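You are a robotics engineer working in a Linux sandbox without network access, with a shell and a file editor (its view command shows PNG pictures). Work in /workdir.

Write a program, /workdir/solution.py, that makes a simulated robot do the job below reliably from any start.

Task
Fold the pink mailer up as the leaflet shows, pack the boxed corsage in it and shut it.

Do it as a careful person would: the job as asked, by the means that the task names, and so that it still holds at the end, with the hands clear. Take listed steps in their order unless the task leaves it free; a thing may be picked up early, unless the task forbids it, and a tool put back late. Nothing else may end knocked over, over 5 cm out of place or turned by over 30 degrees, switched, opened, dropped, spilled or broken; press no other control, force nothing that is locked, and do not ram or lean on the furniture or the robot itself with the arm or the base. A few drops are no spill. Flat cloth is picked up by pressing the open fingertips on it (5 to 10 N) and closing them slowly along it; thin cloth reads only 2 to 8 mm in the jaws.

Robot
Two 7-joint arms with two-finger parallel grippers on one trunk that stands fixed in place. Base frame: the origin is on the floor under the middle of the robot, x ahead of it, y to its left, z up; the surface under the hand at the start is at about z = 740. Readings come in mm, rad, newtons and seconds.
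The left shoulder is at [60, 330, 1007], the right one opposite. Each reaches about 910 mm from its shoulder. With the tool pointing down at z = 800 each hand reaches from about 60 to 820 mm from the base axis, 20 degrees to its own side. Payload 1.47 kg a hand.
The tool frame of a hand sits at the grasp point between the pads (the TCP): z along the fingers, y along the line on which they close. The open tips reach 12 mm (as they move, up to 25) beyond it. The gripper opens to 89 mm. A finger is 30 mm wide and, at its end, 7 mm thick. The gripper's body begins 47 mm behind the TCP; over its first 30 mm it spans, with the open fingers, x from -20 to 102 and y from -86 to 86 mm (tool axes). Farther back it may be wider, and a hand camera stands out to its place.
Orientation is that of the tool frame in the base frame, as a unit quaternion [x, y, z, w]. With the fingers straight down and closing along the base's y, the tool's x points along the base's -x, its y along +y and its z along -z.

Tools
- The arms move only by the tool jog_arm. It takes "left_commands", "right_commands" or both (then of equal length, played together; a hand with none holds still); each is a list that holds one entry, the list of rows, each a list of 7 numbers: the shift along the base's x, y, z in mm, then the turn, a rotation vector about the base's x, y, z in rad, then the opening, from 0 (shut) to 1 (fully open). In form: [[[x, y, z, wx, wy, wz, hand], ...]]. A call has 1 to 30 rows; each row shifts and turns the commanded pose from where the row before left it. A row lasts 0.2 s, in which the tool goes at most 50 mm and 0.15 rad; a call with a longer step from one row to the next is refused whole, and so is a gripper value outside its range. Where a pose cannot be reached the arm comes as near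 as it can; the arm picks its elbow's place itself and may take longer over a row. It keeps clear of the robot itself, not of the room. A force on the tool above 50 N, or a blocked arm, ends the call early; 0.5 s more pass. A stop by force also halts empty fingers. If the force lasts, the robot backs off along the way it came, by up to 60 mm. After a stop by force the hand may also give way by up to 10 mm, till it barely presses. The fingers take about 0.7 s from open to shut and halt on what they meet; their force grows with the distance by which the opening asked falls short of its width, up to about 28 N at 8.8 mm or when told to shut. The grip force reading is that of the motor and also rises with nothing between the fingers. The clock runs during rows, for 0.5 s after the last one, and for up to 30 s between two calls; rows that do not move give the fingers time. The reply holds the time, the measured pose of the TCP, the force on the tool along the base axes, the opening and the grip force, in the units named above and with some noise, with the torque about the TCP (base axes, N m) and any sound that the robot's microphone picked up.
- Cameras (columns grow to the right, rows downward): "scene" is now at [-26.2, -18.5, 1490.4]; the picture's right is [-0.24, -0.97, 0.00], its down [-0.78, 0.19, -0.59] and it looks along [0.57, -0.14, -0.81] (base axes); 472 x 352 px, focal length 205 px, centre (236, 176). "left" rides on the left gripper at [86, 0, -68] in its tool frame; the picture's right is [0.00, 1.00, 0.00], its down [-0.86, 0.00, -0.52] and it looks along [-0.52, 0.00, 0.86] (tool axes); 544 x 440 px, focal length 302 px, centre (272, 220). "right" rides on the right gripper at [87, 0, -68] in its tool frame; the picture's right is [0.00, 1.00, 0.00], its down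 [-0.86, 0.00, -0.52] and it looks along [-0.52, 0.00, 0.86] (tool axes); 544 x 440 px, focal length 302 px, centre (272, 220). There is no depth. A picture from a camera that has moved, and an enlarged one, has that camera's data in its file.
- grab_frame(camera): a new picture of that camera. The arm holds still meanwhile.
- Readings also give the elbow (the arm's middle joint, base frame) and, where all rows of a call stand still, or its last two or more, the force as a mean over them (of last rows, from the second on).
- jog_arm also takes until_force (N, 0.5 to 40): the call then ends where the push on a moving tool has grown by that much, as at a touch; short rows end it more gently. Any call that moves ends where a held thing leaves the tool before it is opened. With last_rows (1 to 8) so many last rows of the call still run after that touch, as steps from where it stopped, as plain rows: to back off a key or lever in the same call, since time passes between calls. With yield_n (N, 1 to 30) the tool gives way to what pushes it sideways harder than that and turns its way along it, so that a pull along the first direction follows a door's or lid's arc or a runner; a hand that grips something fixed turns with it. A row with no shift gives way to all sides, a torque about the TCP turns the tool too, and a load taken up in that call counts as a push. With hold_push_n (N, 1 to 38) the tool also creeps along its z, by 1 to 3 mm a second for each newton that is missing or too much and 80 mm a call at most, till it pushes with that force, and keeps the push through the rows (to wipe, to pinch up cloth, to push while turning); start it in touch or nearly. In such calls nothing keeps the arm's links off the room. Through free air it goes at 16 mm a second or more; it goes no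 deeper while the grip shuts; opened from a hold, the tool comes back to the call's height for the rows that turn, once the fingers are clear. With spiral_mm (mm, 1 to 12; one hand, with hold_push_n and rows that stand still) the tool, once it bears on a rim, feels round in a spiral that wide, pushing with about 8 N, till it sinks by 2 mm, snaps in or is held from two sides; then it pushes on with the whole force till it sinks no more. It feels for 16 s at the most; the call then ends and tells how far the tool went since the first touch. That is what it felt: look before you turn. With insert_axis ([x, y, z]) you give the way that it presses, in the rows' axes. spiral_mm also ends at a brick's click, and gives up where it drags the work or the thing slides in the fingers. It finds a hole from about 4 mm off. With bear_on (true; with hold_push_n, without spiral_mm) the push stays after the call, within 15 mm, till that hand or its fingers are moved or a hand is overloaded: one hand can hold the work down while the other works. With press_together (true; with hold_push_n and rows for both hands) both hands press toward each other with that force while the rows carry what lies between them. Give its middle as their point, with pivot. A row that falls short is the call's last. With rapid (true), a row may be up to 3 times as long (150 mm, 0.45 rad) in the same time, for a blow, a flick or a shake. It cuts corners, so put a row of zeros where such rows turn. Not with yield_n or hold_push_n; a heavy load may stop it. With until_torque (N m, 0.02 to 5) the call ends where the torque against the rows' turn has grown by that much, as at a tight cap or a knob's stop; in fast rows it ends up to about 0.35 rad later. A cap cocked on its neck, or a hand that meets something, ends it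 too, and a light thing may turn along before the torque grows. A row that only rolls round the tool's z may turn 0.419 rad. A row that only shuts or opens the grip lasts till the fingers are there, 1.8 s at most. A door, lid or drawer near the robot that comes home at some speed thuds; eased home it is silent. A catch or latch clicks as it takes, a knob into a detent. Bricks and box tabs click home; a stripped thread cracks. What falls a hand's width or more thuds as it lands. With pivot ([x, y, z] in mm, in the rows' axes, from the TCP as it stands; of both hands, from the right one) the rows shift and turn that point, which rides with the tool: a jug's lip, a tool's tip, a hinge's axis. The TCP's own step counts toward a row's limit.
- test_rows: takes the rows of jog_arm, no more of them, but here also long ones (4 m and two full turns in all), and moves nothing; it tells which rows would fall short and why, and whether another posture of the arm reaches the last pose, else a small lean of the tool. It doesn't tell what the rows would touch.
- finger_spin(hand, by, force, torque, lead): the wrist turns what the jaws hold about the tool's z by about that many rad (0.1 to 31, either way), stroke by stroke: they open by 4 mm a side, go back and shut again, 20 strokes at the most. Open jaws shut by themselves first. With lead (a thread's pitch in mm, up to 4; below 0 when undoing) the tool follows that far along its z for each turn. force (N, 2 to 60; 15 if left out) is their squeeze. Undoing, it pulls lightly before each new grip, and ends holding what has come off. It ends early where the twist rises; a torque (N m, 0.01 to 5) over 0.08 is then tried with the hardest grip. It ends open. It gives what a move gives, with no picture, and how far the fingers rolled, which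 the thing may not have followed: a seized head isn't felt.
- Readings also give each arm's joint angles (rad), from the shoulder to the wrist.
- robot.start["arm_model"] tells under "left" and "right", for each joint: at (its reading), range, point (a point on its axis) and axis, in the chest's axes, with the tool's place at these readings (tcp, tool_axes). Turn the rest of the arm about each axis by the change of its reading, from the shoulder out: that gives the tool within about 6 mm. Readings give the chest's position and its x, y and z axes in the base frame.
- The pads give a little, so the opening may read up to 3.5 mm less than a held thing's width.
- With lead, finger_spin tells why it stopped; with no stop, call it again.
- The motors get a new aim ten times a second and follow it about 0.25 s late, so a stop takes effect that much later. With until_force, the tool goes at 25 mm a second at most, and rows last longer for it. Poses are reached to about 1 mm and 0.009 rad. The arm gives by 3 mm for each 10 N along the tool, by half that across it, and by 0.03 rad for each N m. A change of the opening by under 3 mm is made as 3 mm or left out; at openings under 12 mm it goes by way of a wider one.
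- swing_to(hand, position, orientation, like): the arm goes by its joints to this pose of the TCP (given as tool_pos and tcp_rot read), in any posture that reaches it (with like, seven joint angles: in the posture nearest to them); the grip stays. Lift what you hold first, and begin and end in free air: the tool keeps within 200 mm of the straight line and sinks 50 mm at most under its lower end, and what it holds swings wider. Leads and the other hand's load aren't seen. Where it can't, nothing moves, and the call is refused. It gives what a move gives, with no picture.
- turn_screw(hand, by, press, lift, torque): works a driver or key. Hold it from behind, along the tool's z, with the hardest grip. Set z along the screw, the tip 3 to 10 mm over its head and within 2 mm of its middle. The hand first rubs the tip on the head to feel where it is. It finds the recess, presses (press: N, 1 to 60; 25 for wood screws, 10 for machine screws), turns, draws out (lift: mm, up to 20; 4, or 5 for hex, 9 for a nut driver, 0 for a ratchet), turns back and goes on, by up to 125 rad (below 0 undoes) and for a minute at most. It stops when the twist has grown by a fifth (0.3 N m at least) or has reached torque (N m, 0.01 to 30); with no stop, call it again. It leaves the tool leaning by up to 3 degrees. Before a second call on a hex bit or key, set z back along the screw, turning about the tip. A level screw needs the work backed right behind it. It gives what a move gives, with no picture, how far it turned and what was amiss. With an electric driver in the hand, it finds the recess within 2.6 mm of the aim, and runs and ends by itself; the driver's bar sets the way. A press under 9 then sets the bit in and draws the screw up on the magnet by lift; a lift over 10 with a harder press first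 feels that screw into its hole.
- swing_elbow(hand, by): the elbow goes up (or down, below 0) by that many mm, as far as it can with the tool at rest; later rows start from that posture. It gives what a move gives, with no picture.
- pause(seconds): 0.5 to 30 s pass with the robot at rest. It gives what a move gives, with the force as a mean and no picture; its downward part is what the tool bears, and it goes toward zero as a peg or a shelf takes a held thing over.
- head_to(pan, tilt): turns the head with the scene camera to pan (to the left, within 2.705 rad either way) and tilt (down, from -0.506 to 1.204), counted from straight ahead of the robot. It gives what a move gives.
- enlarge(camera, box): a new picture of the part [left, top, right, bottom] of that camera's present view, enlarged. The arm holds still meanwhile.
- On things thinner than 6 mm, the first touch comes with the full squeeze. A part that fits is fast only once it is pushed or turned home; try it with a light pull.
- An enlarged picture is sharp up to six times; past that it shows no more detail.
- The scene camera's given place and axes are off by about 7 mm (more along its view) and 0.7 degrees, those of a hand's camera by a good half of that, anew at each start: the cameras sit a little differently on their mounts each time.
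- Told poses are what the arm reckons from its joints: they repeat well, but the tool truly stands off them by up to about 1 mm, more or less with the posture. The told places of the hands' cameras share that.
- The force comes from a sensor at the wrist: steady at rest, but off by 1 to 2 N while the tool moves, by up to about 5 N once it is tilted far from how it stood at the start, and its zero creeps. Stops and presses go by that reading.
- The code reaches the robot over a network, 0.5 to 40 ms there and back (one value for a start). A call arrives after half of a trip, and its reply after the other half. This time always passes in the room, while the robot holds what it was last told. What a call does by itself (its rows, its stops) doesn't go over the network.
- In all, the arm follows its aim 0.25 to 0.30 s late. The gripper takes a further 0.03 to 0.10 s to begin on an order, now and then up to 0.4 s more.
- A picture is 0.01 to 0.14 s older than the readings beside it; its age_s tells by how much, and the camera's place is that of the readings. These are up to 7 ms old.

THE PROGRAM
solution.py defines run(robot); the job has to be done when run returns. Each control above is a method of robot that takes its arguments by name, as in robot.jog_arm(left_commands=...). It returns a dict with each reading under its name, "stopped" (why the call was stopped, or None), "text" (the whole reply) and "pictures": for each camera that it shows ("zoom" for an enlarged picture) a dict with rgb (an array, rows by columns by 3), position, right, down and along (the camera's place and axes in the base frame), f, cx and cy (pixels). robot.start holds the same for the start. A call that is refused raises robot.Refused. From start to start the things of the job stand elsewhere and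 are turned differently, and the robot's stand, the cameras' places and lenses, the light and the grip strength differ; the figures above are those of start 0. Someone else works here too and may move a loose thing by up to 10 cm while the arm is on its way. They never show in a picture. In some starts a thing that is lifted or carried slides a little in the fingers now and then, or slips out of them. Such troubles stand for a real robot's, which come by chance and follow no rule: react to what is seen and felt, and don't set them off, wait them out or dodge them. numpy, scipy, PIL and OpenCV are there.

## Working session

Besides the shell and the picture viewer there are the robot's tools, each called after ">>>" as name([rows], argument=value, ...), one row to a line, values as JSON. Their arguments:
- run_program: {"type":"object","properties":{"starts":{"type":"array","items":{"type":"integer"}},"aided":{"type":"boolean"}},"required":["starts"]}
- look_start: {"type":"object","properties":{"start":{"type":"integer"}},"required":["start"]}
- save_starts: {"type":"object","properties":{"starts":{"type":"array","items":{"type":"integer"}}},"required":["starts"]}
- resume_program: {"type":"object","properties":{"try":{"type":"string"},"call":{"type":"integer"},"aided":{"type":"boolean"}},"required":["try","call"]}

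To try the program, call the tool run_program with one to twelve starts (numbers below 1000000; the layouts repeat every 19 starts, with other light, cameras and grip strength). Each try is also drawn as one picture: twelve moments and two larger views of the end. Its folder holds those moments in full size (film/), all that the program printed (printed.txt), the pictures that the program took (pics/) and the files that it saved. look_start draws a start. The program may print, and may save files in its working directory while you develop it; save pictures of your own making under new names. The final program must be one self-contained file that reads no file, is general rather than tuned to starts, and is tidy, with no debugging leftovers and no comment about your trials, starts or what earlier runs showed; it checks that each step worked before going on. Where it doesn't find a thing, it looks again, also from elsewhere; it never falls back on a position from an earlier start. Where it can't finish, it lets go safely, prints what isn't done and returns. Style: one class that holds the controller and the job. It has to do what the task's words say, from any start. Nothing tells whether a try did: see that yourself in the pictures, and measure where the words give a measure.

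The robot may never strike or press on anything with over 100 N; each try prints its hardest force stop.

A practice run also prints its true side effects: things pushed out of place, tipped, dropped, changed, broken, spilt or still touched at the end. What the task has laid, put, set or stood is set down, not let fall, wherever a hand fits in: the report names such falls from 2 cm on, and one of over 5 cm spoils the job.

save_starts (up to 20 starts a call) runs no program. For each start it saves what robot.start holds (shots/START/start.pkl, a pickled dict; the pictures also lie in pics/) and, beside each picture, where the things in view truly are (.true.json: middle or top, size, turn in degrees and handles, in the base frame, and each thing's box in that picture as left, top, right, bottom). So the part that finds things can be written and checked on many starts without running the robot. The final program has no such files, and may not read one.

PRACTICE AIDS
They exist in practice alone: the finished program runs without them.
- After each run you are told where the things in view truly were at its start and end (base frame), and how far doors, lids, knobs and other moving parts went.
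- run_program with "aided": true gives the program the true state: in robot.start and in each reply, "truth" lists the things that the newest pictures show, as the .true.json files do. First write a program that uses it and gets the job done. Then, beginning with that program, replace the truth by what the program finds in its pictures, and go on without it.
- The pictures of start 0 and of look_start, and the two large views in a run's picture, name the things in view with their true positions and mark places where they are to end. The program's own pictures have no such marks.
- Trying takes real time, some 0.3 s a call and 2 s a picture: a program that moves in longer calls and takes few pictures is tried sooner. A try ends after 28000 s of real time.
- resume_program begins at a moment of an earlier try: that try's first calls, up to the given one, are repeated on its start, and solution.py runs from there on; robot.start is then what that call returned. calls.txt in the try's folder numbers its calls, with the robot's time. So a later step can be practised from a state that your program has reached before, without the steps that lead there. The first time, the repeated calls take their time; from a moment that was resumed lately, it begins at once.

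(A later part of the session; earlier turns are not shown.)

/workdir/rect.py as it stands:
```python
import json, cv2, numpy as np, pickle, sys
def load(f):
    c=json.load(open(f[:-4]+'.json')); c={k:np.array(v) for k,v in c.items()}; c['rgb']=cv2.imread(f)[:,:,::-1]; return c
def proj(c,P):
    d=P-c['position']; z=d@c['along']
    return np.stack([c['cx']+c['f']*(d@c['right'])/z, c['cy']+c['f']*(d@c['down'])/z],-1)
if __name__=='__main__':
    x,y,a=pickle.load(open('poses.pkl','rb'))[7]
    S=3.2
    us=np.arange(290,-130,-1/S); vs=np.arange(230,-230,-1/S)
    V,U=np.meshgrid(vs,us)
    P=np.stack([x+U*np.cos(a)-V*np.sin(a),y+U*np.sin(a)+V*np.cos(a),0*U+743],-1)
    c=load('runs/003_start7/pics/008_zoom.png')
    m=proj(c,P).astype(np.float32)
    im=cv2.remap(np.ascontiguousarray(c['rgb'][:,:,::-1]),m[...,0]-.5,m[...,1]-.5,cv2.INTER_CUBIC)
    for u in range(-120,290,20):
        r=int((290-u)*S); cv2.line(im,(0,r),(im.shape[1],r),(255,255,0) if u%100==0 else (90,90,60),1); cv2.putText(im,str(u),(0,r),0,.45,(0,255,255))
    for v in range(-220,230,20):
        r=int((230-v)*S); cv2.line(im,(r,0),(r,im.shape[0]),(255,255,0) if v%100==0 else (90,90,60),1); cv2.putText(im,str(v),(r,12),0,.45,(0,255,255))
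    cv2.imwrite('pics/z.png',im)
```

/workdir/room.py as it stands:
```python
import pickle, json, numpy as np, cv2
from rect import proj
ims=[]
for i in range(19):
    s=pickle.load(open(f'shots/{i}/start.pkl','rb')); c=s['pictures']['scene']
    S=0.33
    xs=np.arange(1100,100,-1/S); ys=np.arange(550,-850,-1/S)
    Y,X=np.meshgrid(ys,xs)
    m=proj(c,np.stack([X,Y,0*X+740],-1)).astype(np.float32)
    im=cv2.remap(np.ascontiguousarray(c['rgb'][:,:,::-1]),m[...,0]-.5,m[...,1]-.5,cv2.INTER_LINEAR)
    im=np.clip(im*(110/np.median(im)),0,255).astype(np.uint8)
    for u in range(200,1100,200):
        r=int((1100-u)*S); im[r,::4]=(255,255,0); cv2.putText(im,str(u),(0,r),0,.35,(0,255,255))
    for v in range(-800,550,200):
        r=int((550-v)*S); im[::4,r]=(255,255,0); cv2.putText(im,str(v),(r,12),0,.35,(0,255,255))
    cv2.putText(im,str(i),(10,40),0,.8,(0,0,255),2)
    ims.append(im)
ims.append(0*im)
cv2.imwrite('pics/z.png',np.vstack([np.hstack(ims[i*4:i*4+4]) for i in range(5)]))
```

```bash
cd /workdir && sed -n 250,330p core.py && cat kin.py
```

```text
                        ((position + self.aim[side][0]) / 2, position, position + vec(0, 0, rise))])
        self.settle(side)

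    def let_up(self, side):
        self.ease(side)
        self.go(side, self.here(side, (0, 0, 55)), self.here(side, (-20, side * 90, 130)))

    def drag(self, x, y):
        """Slides the flat blank to a place and squares it, with a finger of each hand on it."""
        spots = {side: vec(0, side * 180, CARD) for side in NAME}

        def over(side, height, origin=None, axes=None):
            origin, axes = (self.origin, self.axes) if origin is None else (origin, axes)
            tool = hand(side, yaw=80)
            return origin + axes @ spots[side] + vec(0, 0, height + reach(0)), tool, 0.0

        goal = vec(x, y, self.origin[2])
        angle = np.degrees(np.arctan2(self.axes[1, 0], self.axes[0, 0]))
        count = int(max(abs(angle) / 5, np.linalg.norm(goal - self.origin) / 20)) + 1
        ways = {side: [over(side, -2.5, self.origin + (goal - self.origin) * part, rot('z', angle * (1 - part)))
                       for part in np.linspace(0, 1, count + 1)] for side in NAME}
        for side in NAME:
            self.enter(side, [over(side, 200), *ways[side]])
        self.move({side: [over(side, 40), over(side, 8), over(side, 2), ways[side][0]] for side in NAME})
        self.note('drag down', LEFT, RIGHT)
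        self.move({side: ways[side] + ways[side][-1:] for side in NAME})
        self.note('dragged', LEFT, RIGHT)
        self.move({side: [self.here(side, (0, 0, 8)), self.here(side, (0, 0, 200))] for side in NAME})
        self.origin, self.axes = goal, np.eye(3)

    # ------------------------------------------------------------------ folding

    def flick(self, side, edge, outward, yaw, lead, path, then, width=FULL):
        """Raises a flap that lies flat: a pad presses on its edge and takes it up by friction.
        The path gives the edge's way as shifts from where it lies; then is the way that the hand takes next."""
        outward = vec(*outward, 0)
        axes = Rotation.from_rotvec(1.05 * CARD / width * np.cross([0, 0, 1], outward)).as_matrix() @ hand(side, yaw=yaw)

        def pad(out, shift=(0, 0, 0)):
            return self.at(vec(*edge, 0) + outward * out + shift, axes, width, outward)

        self.enter(side, [pad(7, (0, 0, 130)), pad(7), *then])
        self.look(side)
        self.go(side, pad(7, (0, 0, 12)), pad(7, (0, 0, 4)))
        self.go(side, pad(7, (0, 0, -4)), step=1, until_force=2)
        floor = vec(0, 0, self.measured(side)[0][2] - pad(7)[0][2])
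        dip = vec(0, 0, -0.8 - 0.3 * lead * outward[0] * (outward[0] > 0))
        way = [pad(-lead * part, floor + dip * part) for part in (0, 0.5, 1, 1)]
        way += [pad(-lead, floor + dip + vec(0, 0, 1.5))] + [pad(-lead, floor + shift) for shift in path]
        self.go(side, *way)
        self.note(f'flicked {floor[2]:.1f}', side)
        self.go(side, pad(15, path[-1]), pad(15, path[-1] * vec(0, 0, 1)))
        self.note('released')

    def front_wall(self):
        front, v = vec(-1, 0, 0), -35.0

        def pad(angle, radius):
            axes = hand(RIGHT, yaw=90, pitch=np.interp(angle, (40, 90), (15, 3)), lean=np.interp(angle, (70, 120), (0, 24)))
            point = vec(-HALF_U - radius * cos(angle) - 1.5 * sin(angle), np.interp(angle, (30, 90), (v, -55)),
                        1.5 + radius * sin(angle) - 1.5 * cos(angle) + 15 * abs(axes[2, 0]))
            return self.at(point, axes, FULL, front)

        def sweep():
            return [pad(angle, np.interp(angle, (5, 45), (54, 46))) for angle in range(5, 146, 10)]

        path = [vec(58 * (1 - cos(angle)) - ease, 0, 58 * sin(angle)) for angle, ease in ((6, 0), (18, 0), (32, 1), (46, 2), (58, 3))]
        self.flick(RIGHT, (-HALF_U - WALL, v), front[:2], 90, 10.5, path, sweep())
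        self.go(RIGHT, pad(4, 68), *sweep())
        self.note('front over', RIGHT)
        self.wait(7)
        self.go(RIGHT, *sweep()[-2:5:-1], pad(70, 130))
        self.look(RIGHT)
        self.note('front done')

    def back_wall(self):
        back = vec(1, 0, 0)

        def pad(angle, radius):
            axes = hand(RIGHT, yaw=95, pitch=np.interp(angle, (30, 70), (-10, 0)))
            return self.at(vec(HALF_U + radius * cos(angle), -108, radius * sin(angle)), axes, FULL, back)
import pickle, numpy as np
from core import *
np.set_printoptions(precision=1,suppress=True,linewidth=200)
class Arm:
    def __init__(s,start,side):
        m=start['arm_model'][NAME[side]]; s.q0=np.array(m['at']); s.lim=np.array(m['range']); s.c=np.array(start['chest position'])
        s.pt=np.array(m['point'])+s.c; s.ax=np.array(m['axis']); s.ax/=np.linalg.norm(s.ax,axis=1)[:,None]; s.tcp=np.array(m['tcp'])+s.c
        s.R=Rotation.from_matrix(np.array(m['tool_axes']).T).as_matrix(); s.side=side
    def fk(s,q):
        R=np.eye(3); t=np.zeros(3); P=[];A=[]
        Q=Rotation.from_rotvec(s.ax*(q-s.q0)[:,None]).as_matrix()
        for i in range(7):
            P.append(R@s.pt[i]+t); A.append(R@s.ax[i])
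            t=t+R@(s.pt[i]-Q[i]@s.pt[i]); R=R@Q[i]
        return R@s.tcp+t,R@s.R,np.array(P),np.array(A)
    def jac(s,q):
        p,R,P,A=s.fk(q); return p,R,np.vstack([np.cross(A,p-P).T/1000,A.T]),P,A
    def ik(s,q,p1,R1,n=30,W=None):
        W=np.eye(7) if W is None else np.diag(W)
        for i in range(n):
            p,R,J,P,A=s.jac(q); e=np.r_[(p1-p)/1000,Rotation.from_matrix(R1@R.T).as_rotvec()]
            if np.linalg.norm(e)<1e-4: break
            q=q+W@J.T@np.linalg.solve(J@W@J.T+1e-5*np.eye(6),e)
        return q
    def follow(s,q,p1,R1,n=20,W=None):
        p,R,_,_=s.fk(q); rv=Rotation.from_matrix(R1@R.T).as_rotvec()
        for t in np.linspace(0,1,n+1)[1:]: q=s.ik(q,p+(p1-p)*t,Rotation.from_rotvec(rv*t).as_matrix()@R,W=W)
        return q
class Fake:
    def __init__(s,i): s.start=pickle.load(open(f'shots/{i}/start.pkl','rb'))
if __name__=='__main__':
    r=Fake(3); j=MailerJob(r); j.origin=vec(344,89,740); j.axes=rot('z',-7)
    a=Arm(r.start,RIGHT); print(a.fk(a.q0)[2], r.start['right_elbow'], np.degrees(a.lim))
    q=a.follow(a.q0,*j.at(vec(-75,-90,150),hand(RIGHT,yaw=90),FULL)[:2]); print(np.degrees(q),a.fk(q)[2][3],'obs [46 -10 14 139 3 51 -26] 51 -322 1304')
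    a=Arm(r.start,LEFT)
    q=a.follow(a.q0,*j.at(vec(35,100,130),hand(LEFT,35))[:2]); q=a.follow(q,*j.at(vec(35,55,4),hand(LEFT,35))[:2]); print(np.degrees(q),a.fk(q)[2][3],'obs [110 -47 -111 153 -30 18 -164] 183 528 1193')
    q=a.follow(q,*j.at(vec(0,130,5),hand(LEFT,45))[:2]); print(np.degrees(q),a.fk(q)[2][3],'obs [78 -77 -110 153 -55 44 -162] 47 623 1058')
```

```bash
cd /workdir && python3 room.py && cat v.sh w.sh k8.py
```

```text
#!/bin/bash
# v.sh [n pictures] [cols] [width] : log + montage of newest run
d=$(ls -d runs/* | tail -1); cat $d/log.txt 2>/dev/null
n=${1:-3}; [ $n -gt 0 ] && python3 mont.py -c ${2:-3} -w ${3:-472} $(ls $d/pics/*.png | grep -v /000_ | tail -$n)
true
#!/bin/bash
./v.sh "$@" | sed 's/ [lr][bf]e=\(89\|9[01]\)//g; s/ [lr]\(iw\|ow\|wt\)=\(8[5-9]\|9[0-5]\)//g; s/ [bf]w=\(89\|9[01]\)//g'; date
from k5 import *
import sys
for x,y,a in eval(sys.argv[1]):
    j=S(); j.place(x,y,a)
    j.go(LEFT,j.at(vec(0,200,150),hand(LEFT,30))); j.go(RIGHT,j.at(vec(20,-200,240),hand(RIGHT,15,80)))
    for st in [('hold',LEFT,0,135,20,40),('ears',RIGHT),('straddle',RIGHT),('let_up',LEFT),('ears',LEFT),('side_up',LEFT),('pinch_ears',RIGHT),('side_over',LEFT,True),('latch',LEFT),('keep',LEFT),('free_ears',RIGHT),('side_up',RIGHT),('side_over',RIGHT,False),('latch',RIGHT)]:
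        j.do(*st)
```

View /workdir/pics/z.png

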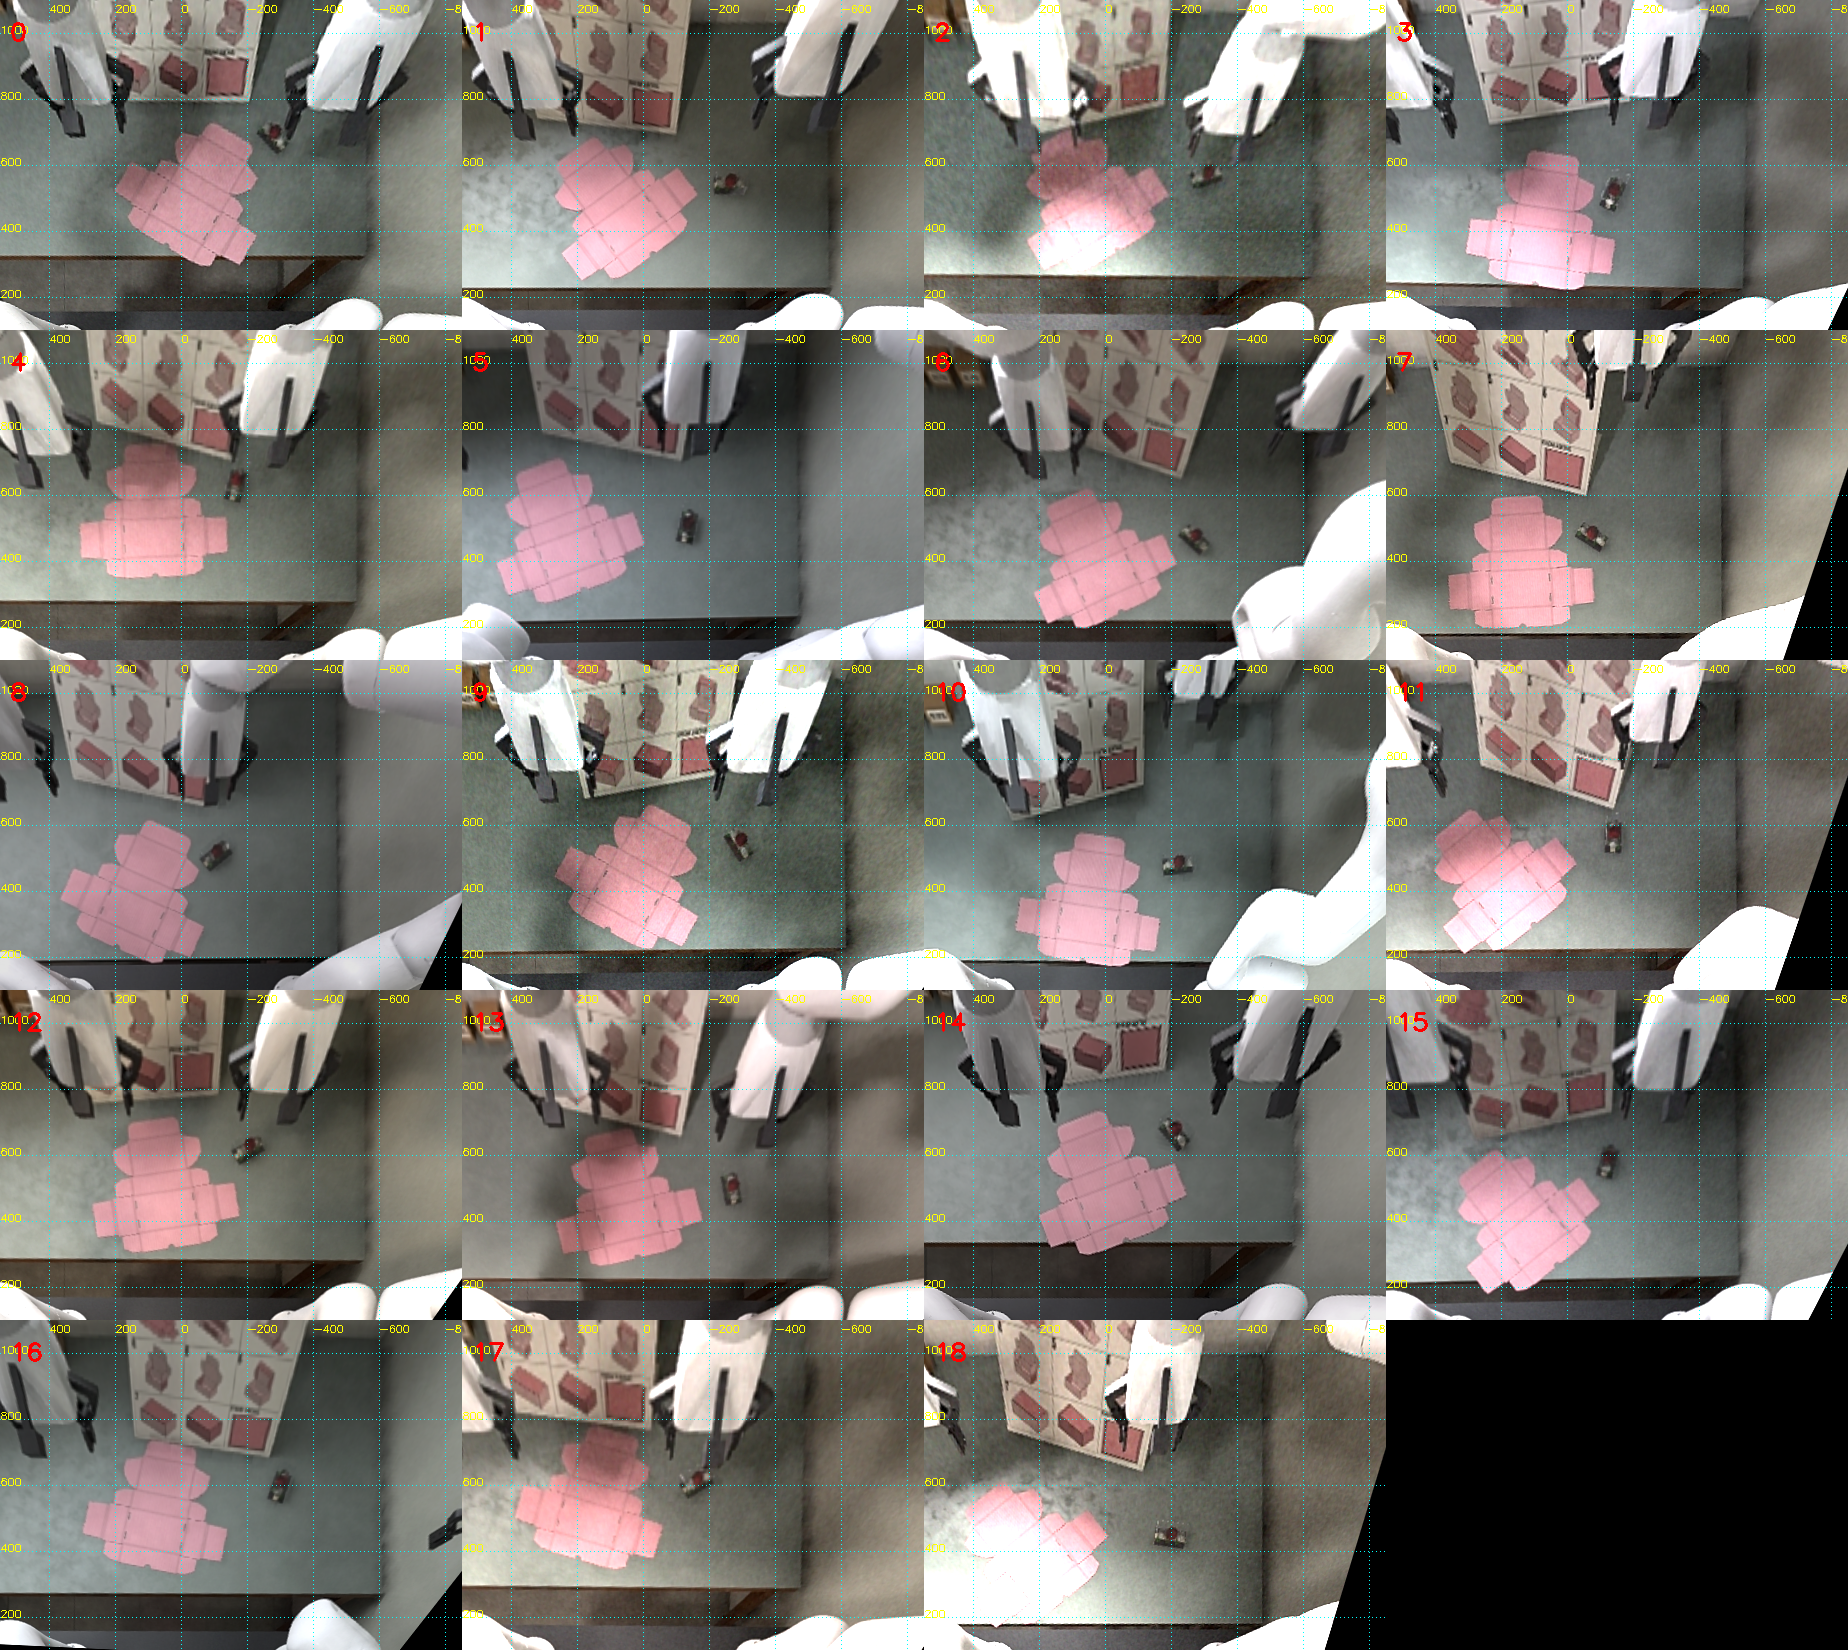

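```bash
cd /workdir && sed -n 326,362p core.py; cat shots/3/pics/000_scene.true.json | head -c 5000; ls shots/3/pics
```

```text
        back = vec(1, 0, 0)

        def pad(angle, radius):
            axes = hand(RIGHT, yaw=95, pitch=np.interp(angle, (30, 70), (-10, 0)))
            return self.at(vec(HALF_U + radius * cos(angle), -108, radius * sin(angle)), axes, FULL, back)

        def sweep():
            return [pad(angle, np.interp(angle, (2, 20, 60), (156, 147, 136))) for angle in (2, 5, 10, *range(20, 61, 10), 72)]

        path = [vec(-156 * (1 - cos(angle)), 0, 156 * sin(angle)) for angle in (2, 7, 15, 24, 33, 42)]
        self.flick(RIGHT, (211.0, -107.3), (0.97, -0.242), 104, 6.0, path, sweep())
        self.go(RIGHT, pad(2, 168), *sweep())
        self.note('back up', RIGHT)
        self.wait(2)
        self.go(RIGHT, pad(55, 138), pad(40, 150), pad(30, 200), pad(45, 270))
        self.look(RIGHT)
        self.note('back free')

    def back_over(self):
        def pad(angle, out=0.0, up=0.0):
            inward = max(angle, 90)
            point = vec(HALF_U + 221 * cos(angle) - 20 * cos(inward) + out, np.interp(angle, (30, 90), (-45, -10)),
                        221 * sin(angle) - 20 * sin(inward) + up)
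            return self.at(point, hand(RIGHT, np.interp(angle, (30, 100), (14, 0)), 90), FULL, vec(1, 0, 0))

        way = [pad(angle) for angle in range(30, 151, 10)]
        self.enter(RIGHT, [pad(27, 5, 80), pad(27, 10), *way])
        self.look(RIGHT)
        self.go(RIGHT, pad(27, 12, 40), pad(27, 10), *way)
        self.note('back over', RIGHT)
        self.wait(7)
        self.go(RIGHT, *way[-2:3:-1], pad(70, 0, 65), self.at(vec(20, -200, 240), hand(RIGHT, 15, 80), 0))
        self.look(RIGHT)
        self.note('back done')

    def jaws(self, side, z, width, out=0.0):
        """The hand over the middle of a side wall."""
{"time_s": 0.0, "things": [{"name": "pink mailer", "centre": [344.0, 89.0, 741.0], "size": [186.0, 113.0, 3.0], "yaw": -97.0, "tilt": 0, "foot_top_z": [740.0, 743.0], "box": [204, 170, 253, 203]}, {"name": "boxed corsage", "centre": [502.0, -124.0, 757.0], "size": [94.0, 54.0, 34.0], "yaw": 157.0, "tilt": 0, "foot_top_z": [740.0, 774.0], "box": [271, 148, 290, 170]}, {"name": "pink mailer inside", "top": [348.0, 88.0, 743.0], "size": [142.0, 86.0], "yaw": -97.0}, {"name": "pink mailer right back ear", "centre": [413.0, -36.0, 741.0], "handles": [[407.0, -55.0, 741.0]], "moves": "turns", "axis": [-0.99, 0.12, 0.0], "pivot": [419.0, -11.0, 741.0], "now": 0.0, "shut_open": [90.0, 0.0], "box": [253, 169, 266, 181]}, {"name": "pink mailer right lid wing", "centre": [501.0, -35.0, 741.0], "handles": [[510.0, -57.0, 741.0]], "moves": "turns", "axis": [-0.99, 0.12, 0.0], "pivot": [501.0, -14.0, 741.0], "now": 0.0, "shut_open": [90.0, 0.0], "box": [254, 150, 268, 168]}, {"name": "pink mailer right inner wall", "centre": [320.0, -98.0, 741.0], "handles": [[318.0, -119.0, 741.0]], "moves": "turns", "axis": [-0.99, 0.12, 0.0], "pivot": [324.0, -69.0, 741.0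], "now": 0.0, "shut_open": [90.0, 0.0], "box": [264, 183, 282, 209]}, {"name": "pink mailer right wall top", "centre": [324.0, -66.0, 741.0], "moves": "turns", "axis": [-0.99, 0.12, 0.0], "pivot": [325.0, -62.0, 741.0], "now": 0.0, "shut_open": [90.0, 0.0], "box": [262, 183, 268, 206]}, {"name": "pink mailer right outer wall", "centre": [328.0, -33.0, 741.0], "moves": "turns", "axis": [-0.99, 0.12, 0.0], "pivot": [332.0, -4.0, 741.0], "now": -0.0, "shut_open": [90.0, 0.0], "box": [247, 179, 267, 207]}, {"name": "pink mailer left inner wall", "centre": [367.0, 275.0, 741.0], "handles": [[370.0, 297.0, 741.0]], "moves": "turns", "axis": [0.99, -0.12, 0.0], "pivot": [364.0, 247.0, 741.0], "now": 0.0, "shut_open": [90.0, 0.0], "box": [177, 165, 198, 188]}, {"name": "pink mailer left wall top", "centre": [363.0, 243.0, 741.0], "moves": "turns", "axis": [0.99, -0.12, 0.0], "pivot": [363.0, 240.0, 741.0], "now": 0.0, "shut_open": [90.0, 0.0], "box": [189, 168, 199, 189]}, {"name": "pink mailer left outer wall", "centre": [359.0, 211.0, 741.0], "moves": "turns", "axis": [0.99, -0.12, 0.0], "pivot": [355.0, 181.0, 741.0], "now": -0.0, "shut_open": [90.0, 0.0], "box": [190, 167, 212, 193]}, {"name": "pink mailer left back ear", "centre": [442.0, 192.0, 741.0], "handles": [[441.0, 212.0, 741.0]], "moves": "turns", "axis": [0.99, -0.12, 0.0], "pivot": [441.0, 167.0, 741.0], "now": 0.0, "shut_open": [90.0, 0.0], "box": [202, 159, 217, 170]}, {"name": "pink mailer left front ear", "centre": [274.0, 213.0, 741.0], "handles": [[280.0, 232.0, 741.0]], "moves": "turns", "axis": [0.99, -0.12, 0.0], "pivot": [269.0, 189.0, 741.0], "now": -0.0, "shut_open": [90.0, 0.0], "box": [189, 191, 204, 205]}, {"name": "pink mailer lid", "centre": [513.0, 67.0, 741.0], "moves": "turns", "axis": [-0.12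, -0.99, 0.0], "pivot": [458.0, 74.0, 741.0], "now": -0.0, "shut_open": [90.0, 0.0], "box": [219, 142, 259, 168]}, {"name": "pink mailer back wall", "centre": [429.0, 78.0, 741.0], "moves": "turns", "axis": [-0.12, -0.99, 0.0], "pivot": [400.0, 82.0, 741.0], "now": -0.0, "shut_open": [90.0, 0.0], "box": [213, 160, 255, 179]}, {"name": "pink mailer left lid wing", "centre": [527.0, 170.0, 741.0], "handles": [[541.0, 189.0, 741.0]], "moves": "turns", "axis": [0.99, -0.12, 0.0], "pivot": [522.0, 149.0, 741.0], "now": 0.0, "shut_open": [90.0, 0.0], "box": [212, 143, 225, 160]}]}000_left.json
000_left.png
000_left.true.json
000_right.json
000_right.png
000_right.true.json
000_scene.json
000_scene.png
000_scene.true.json
```

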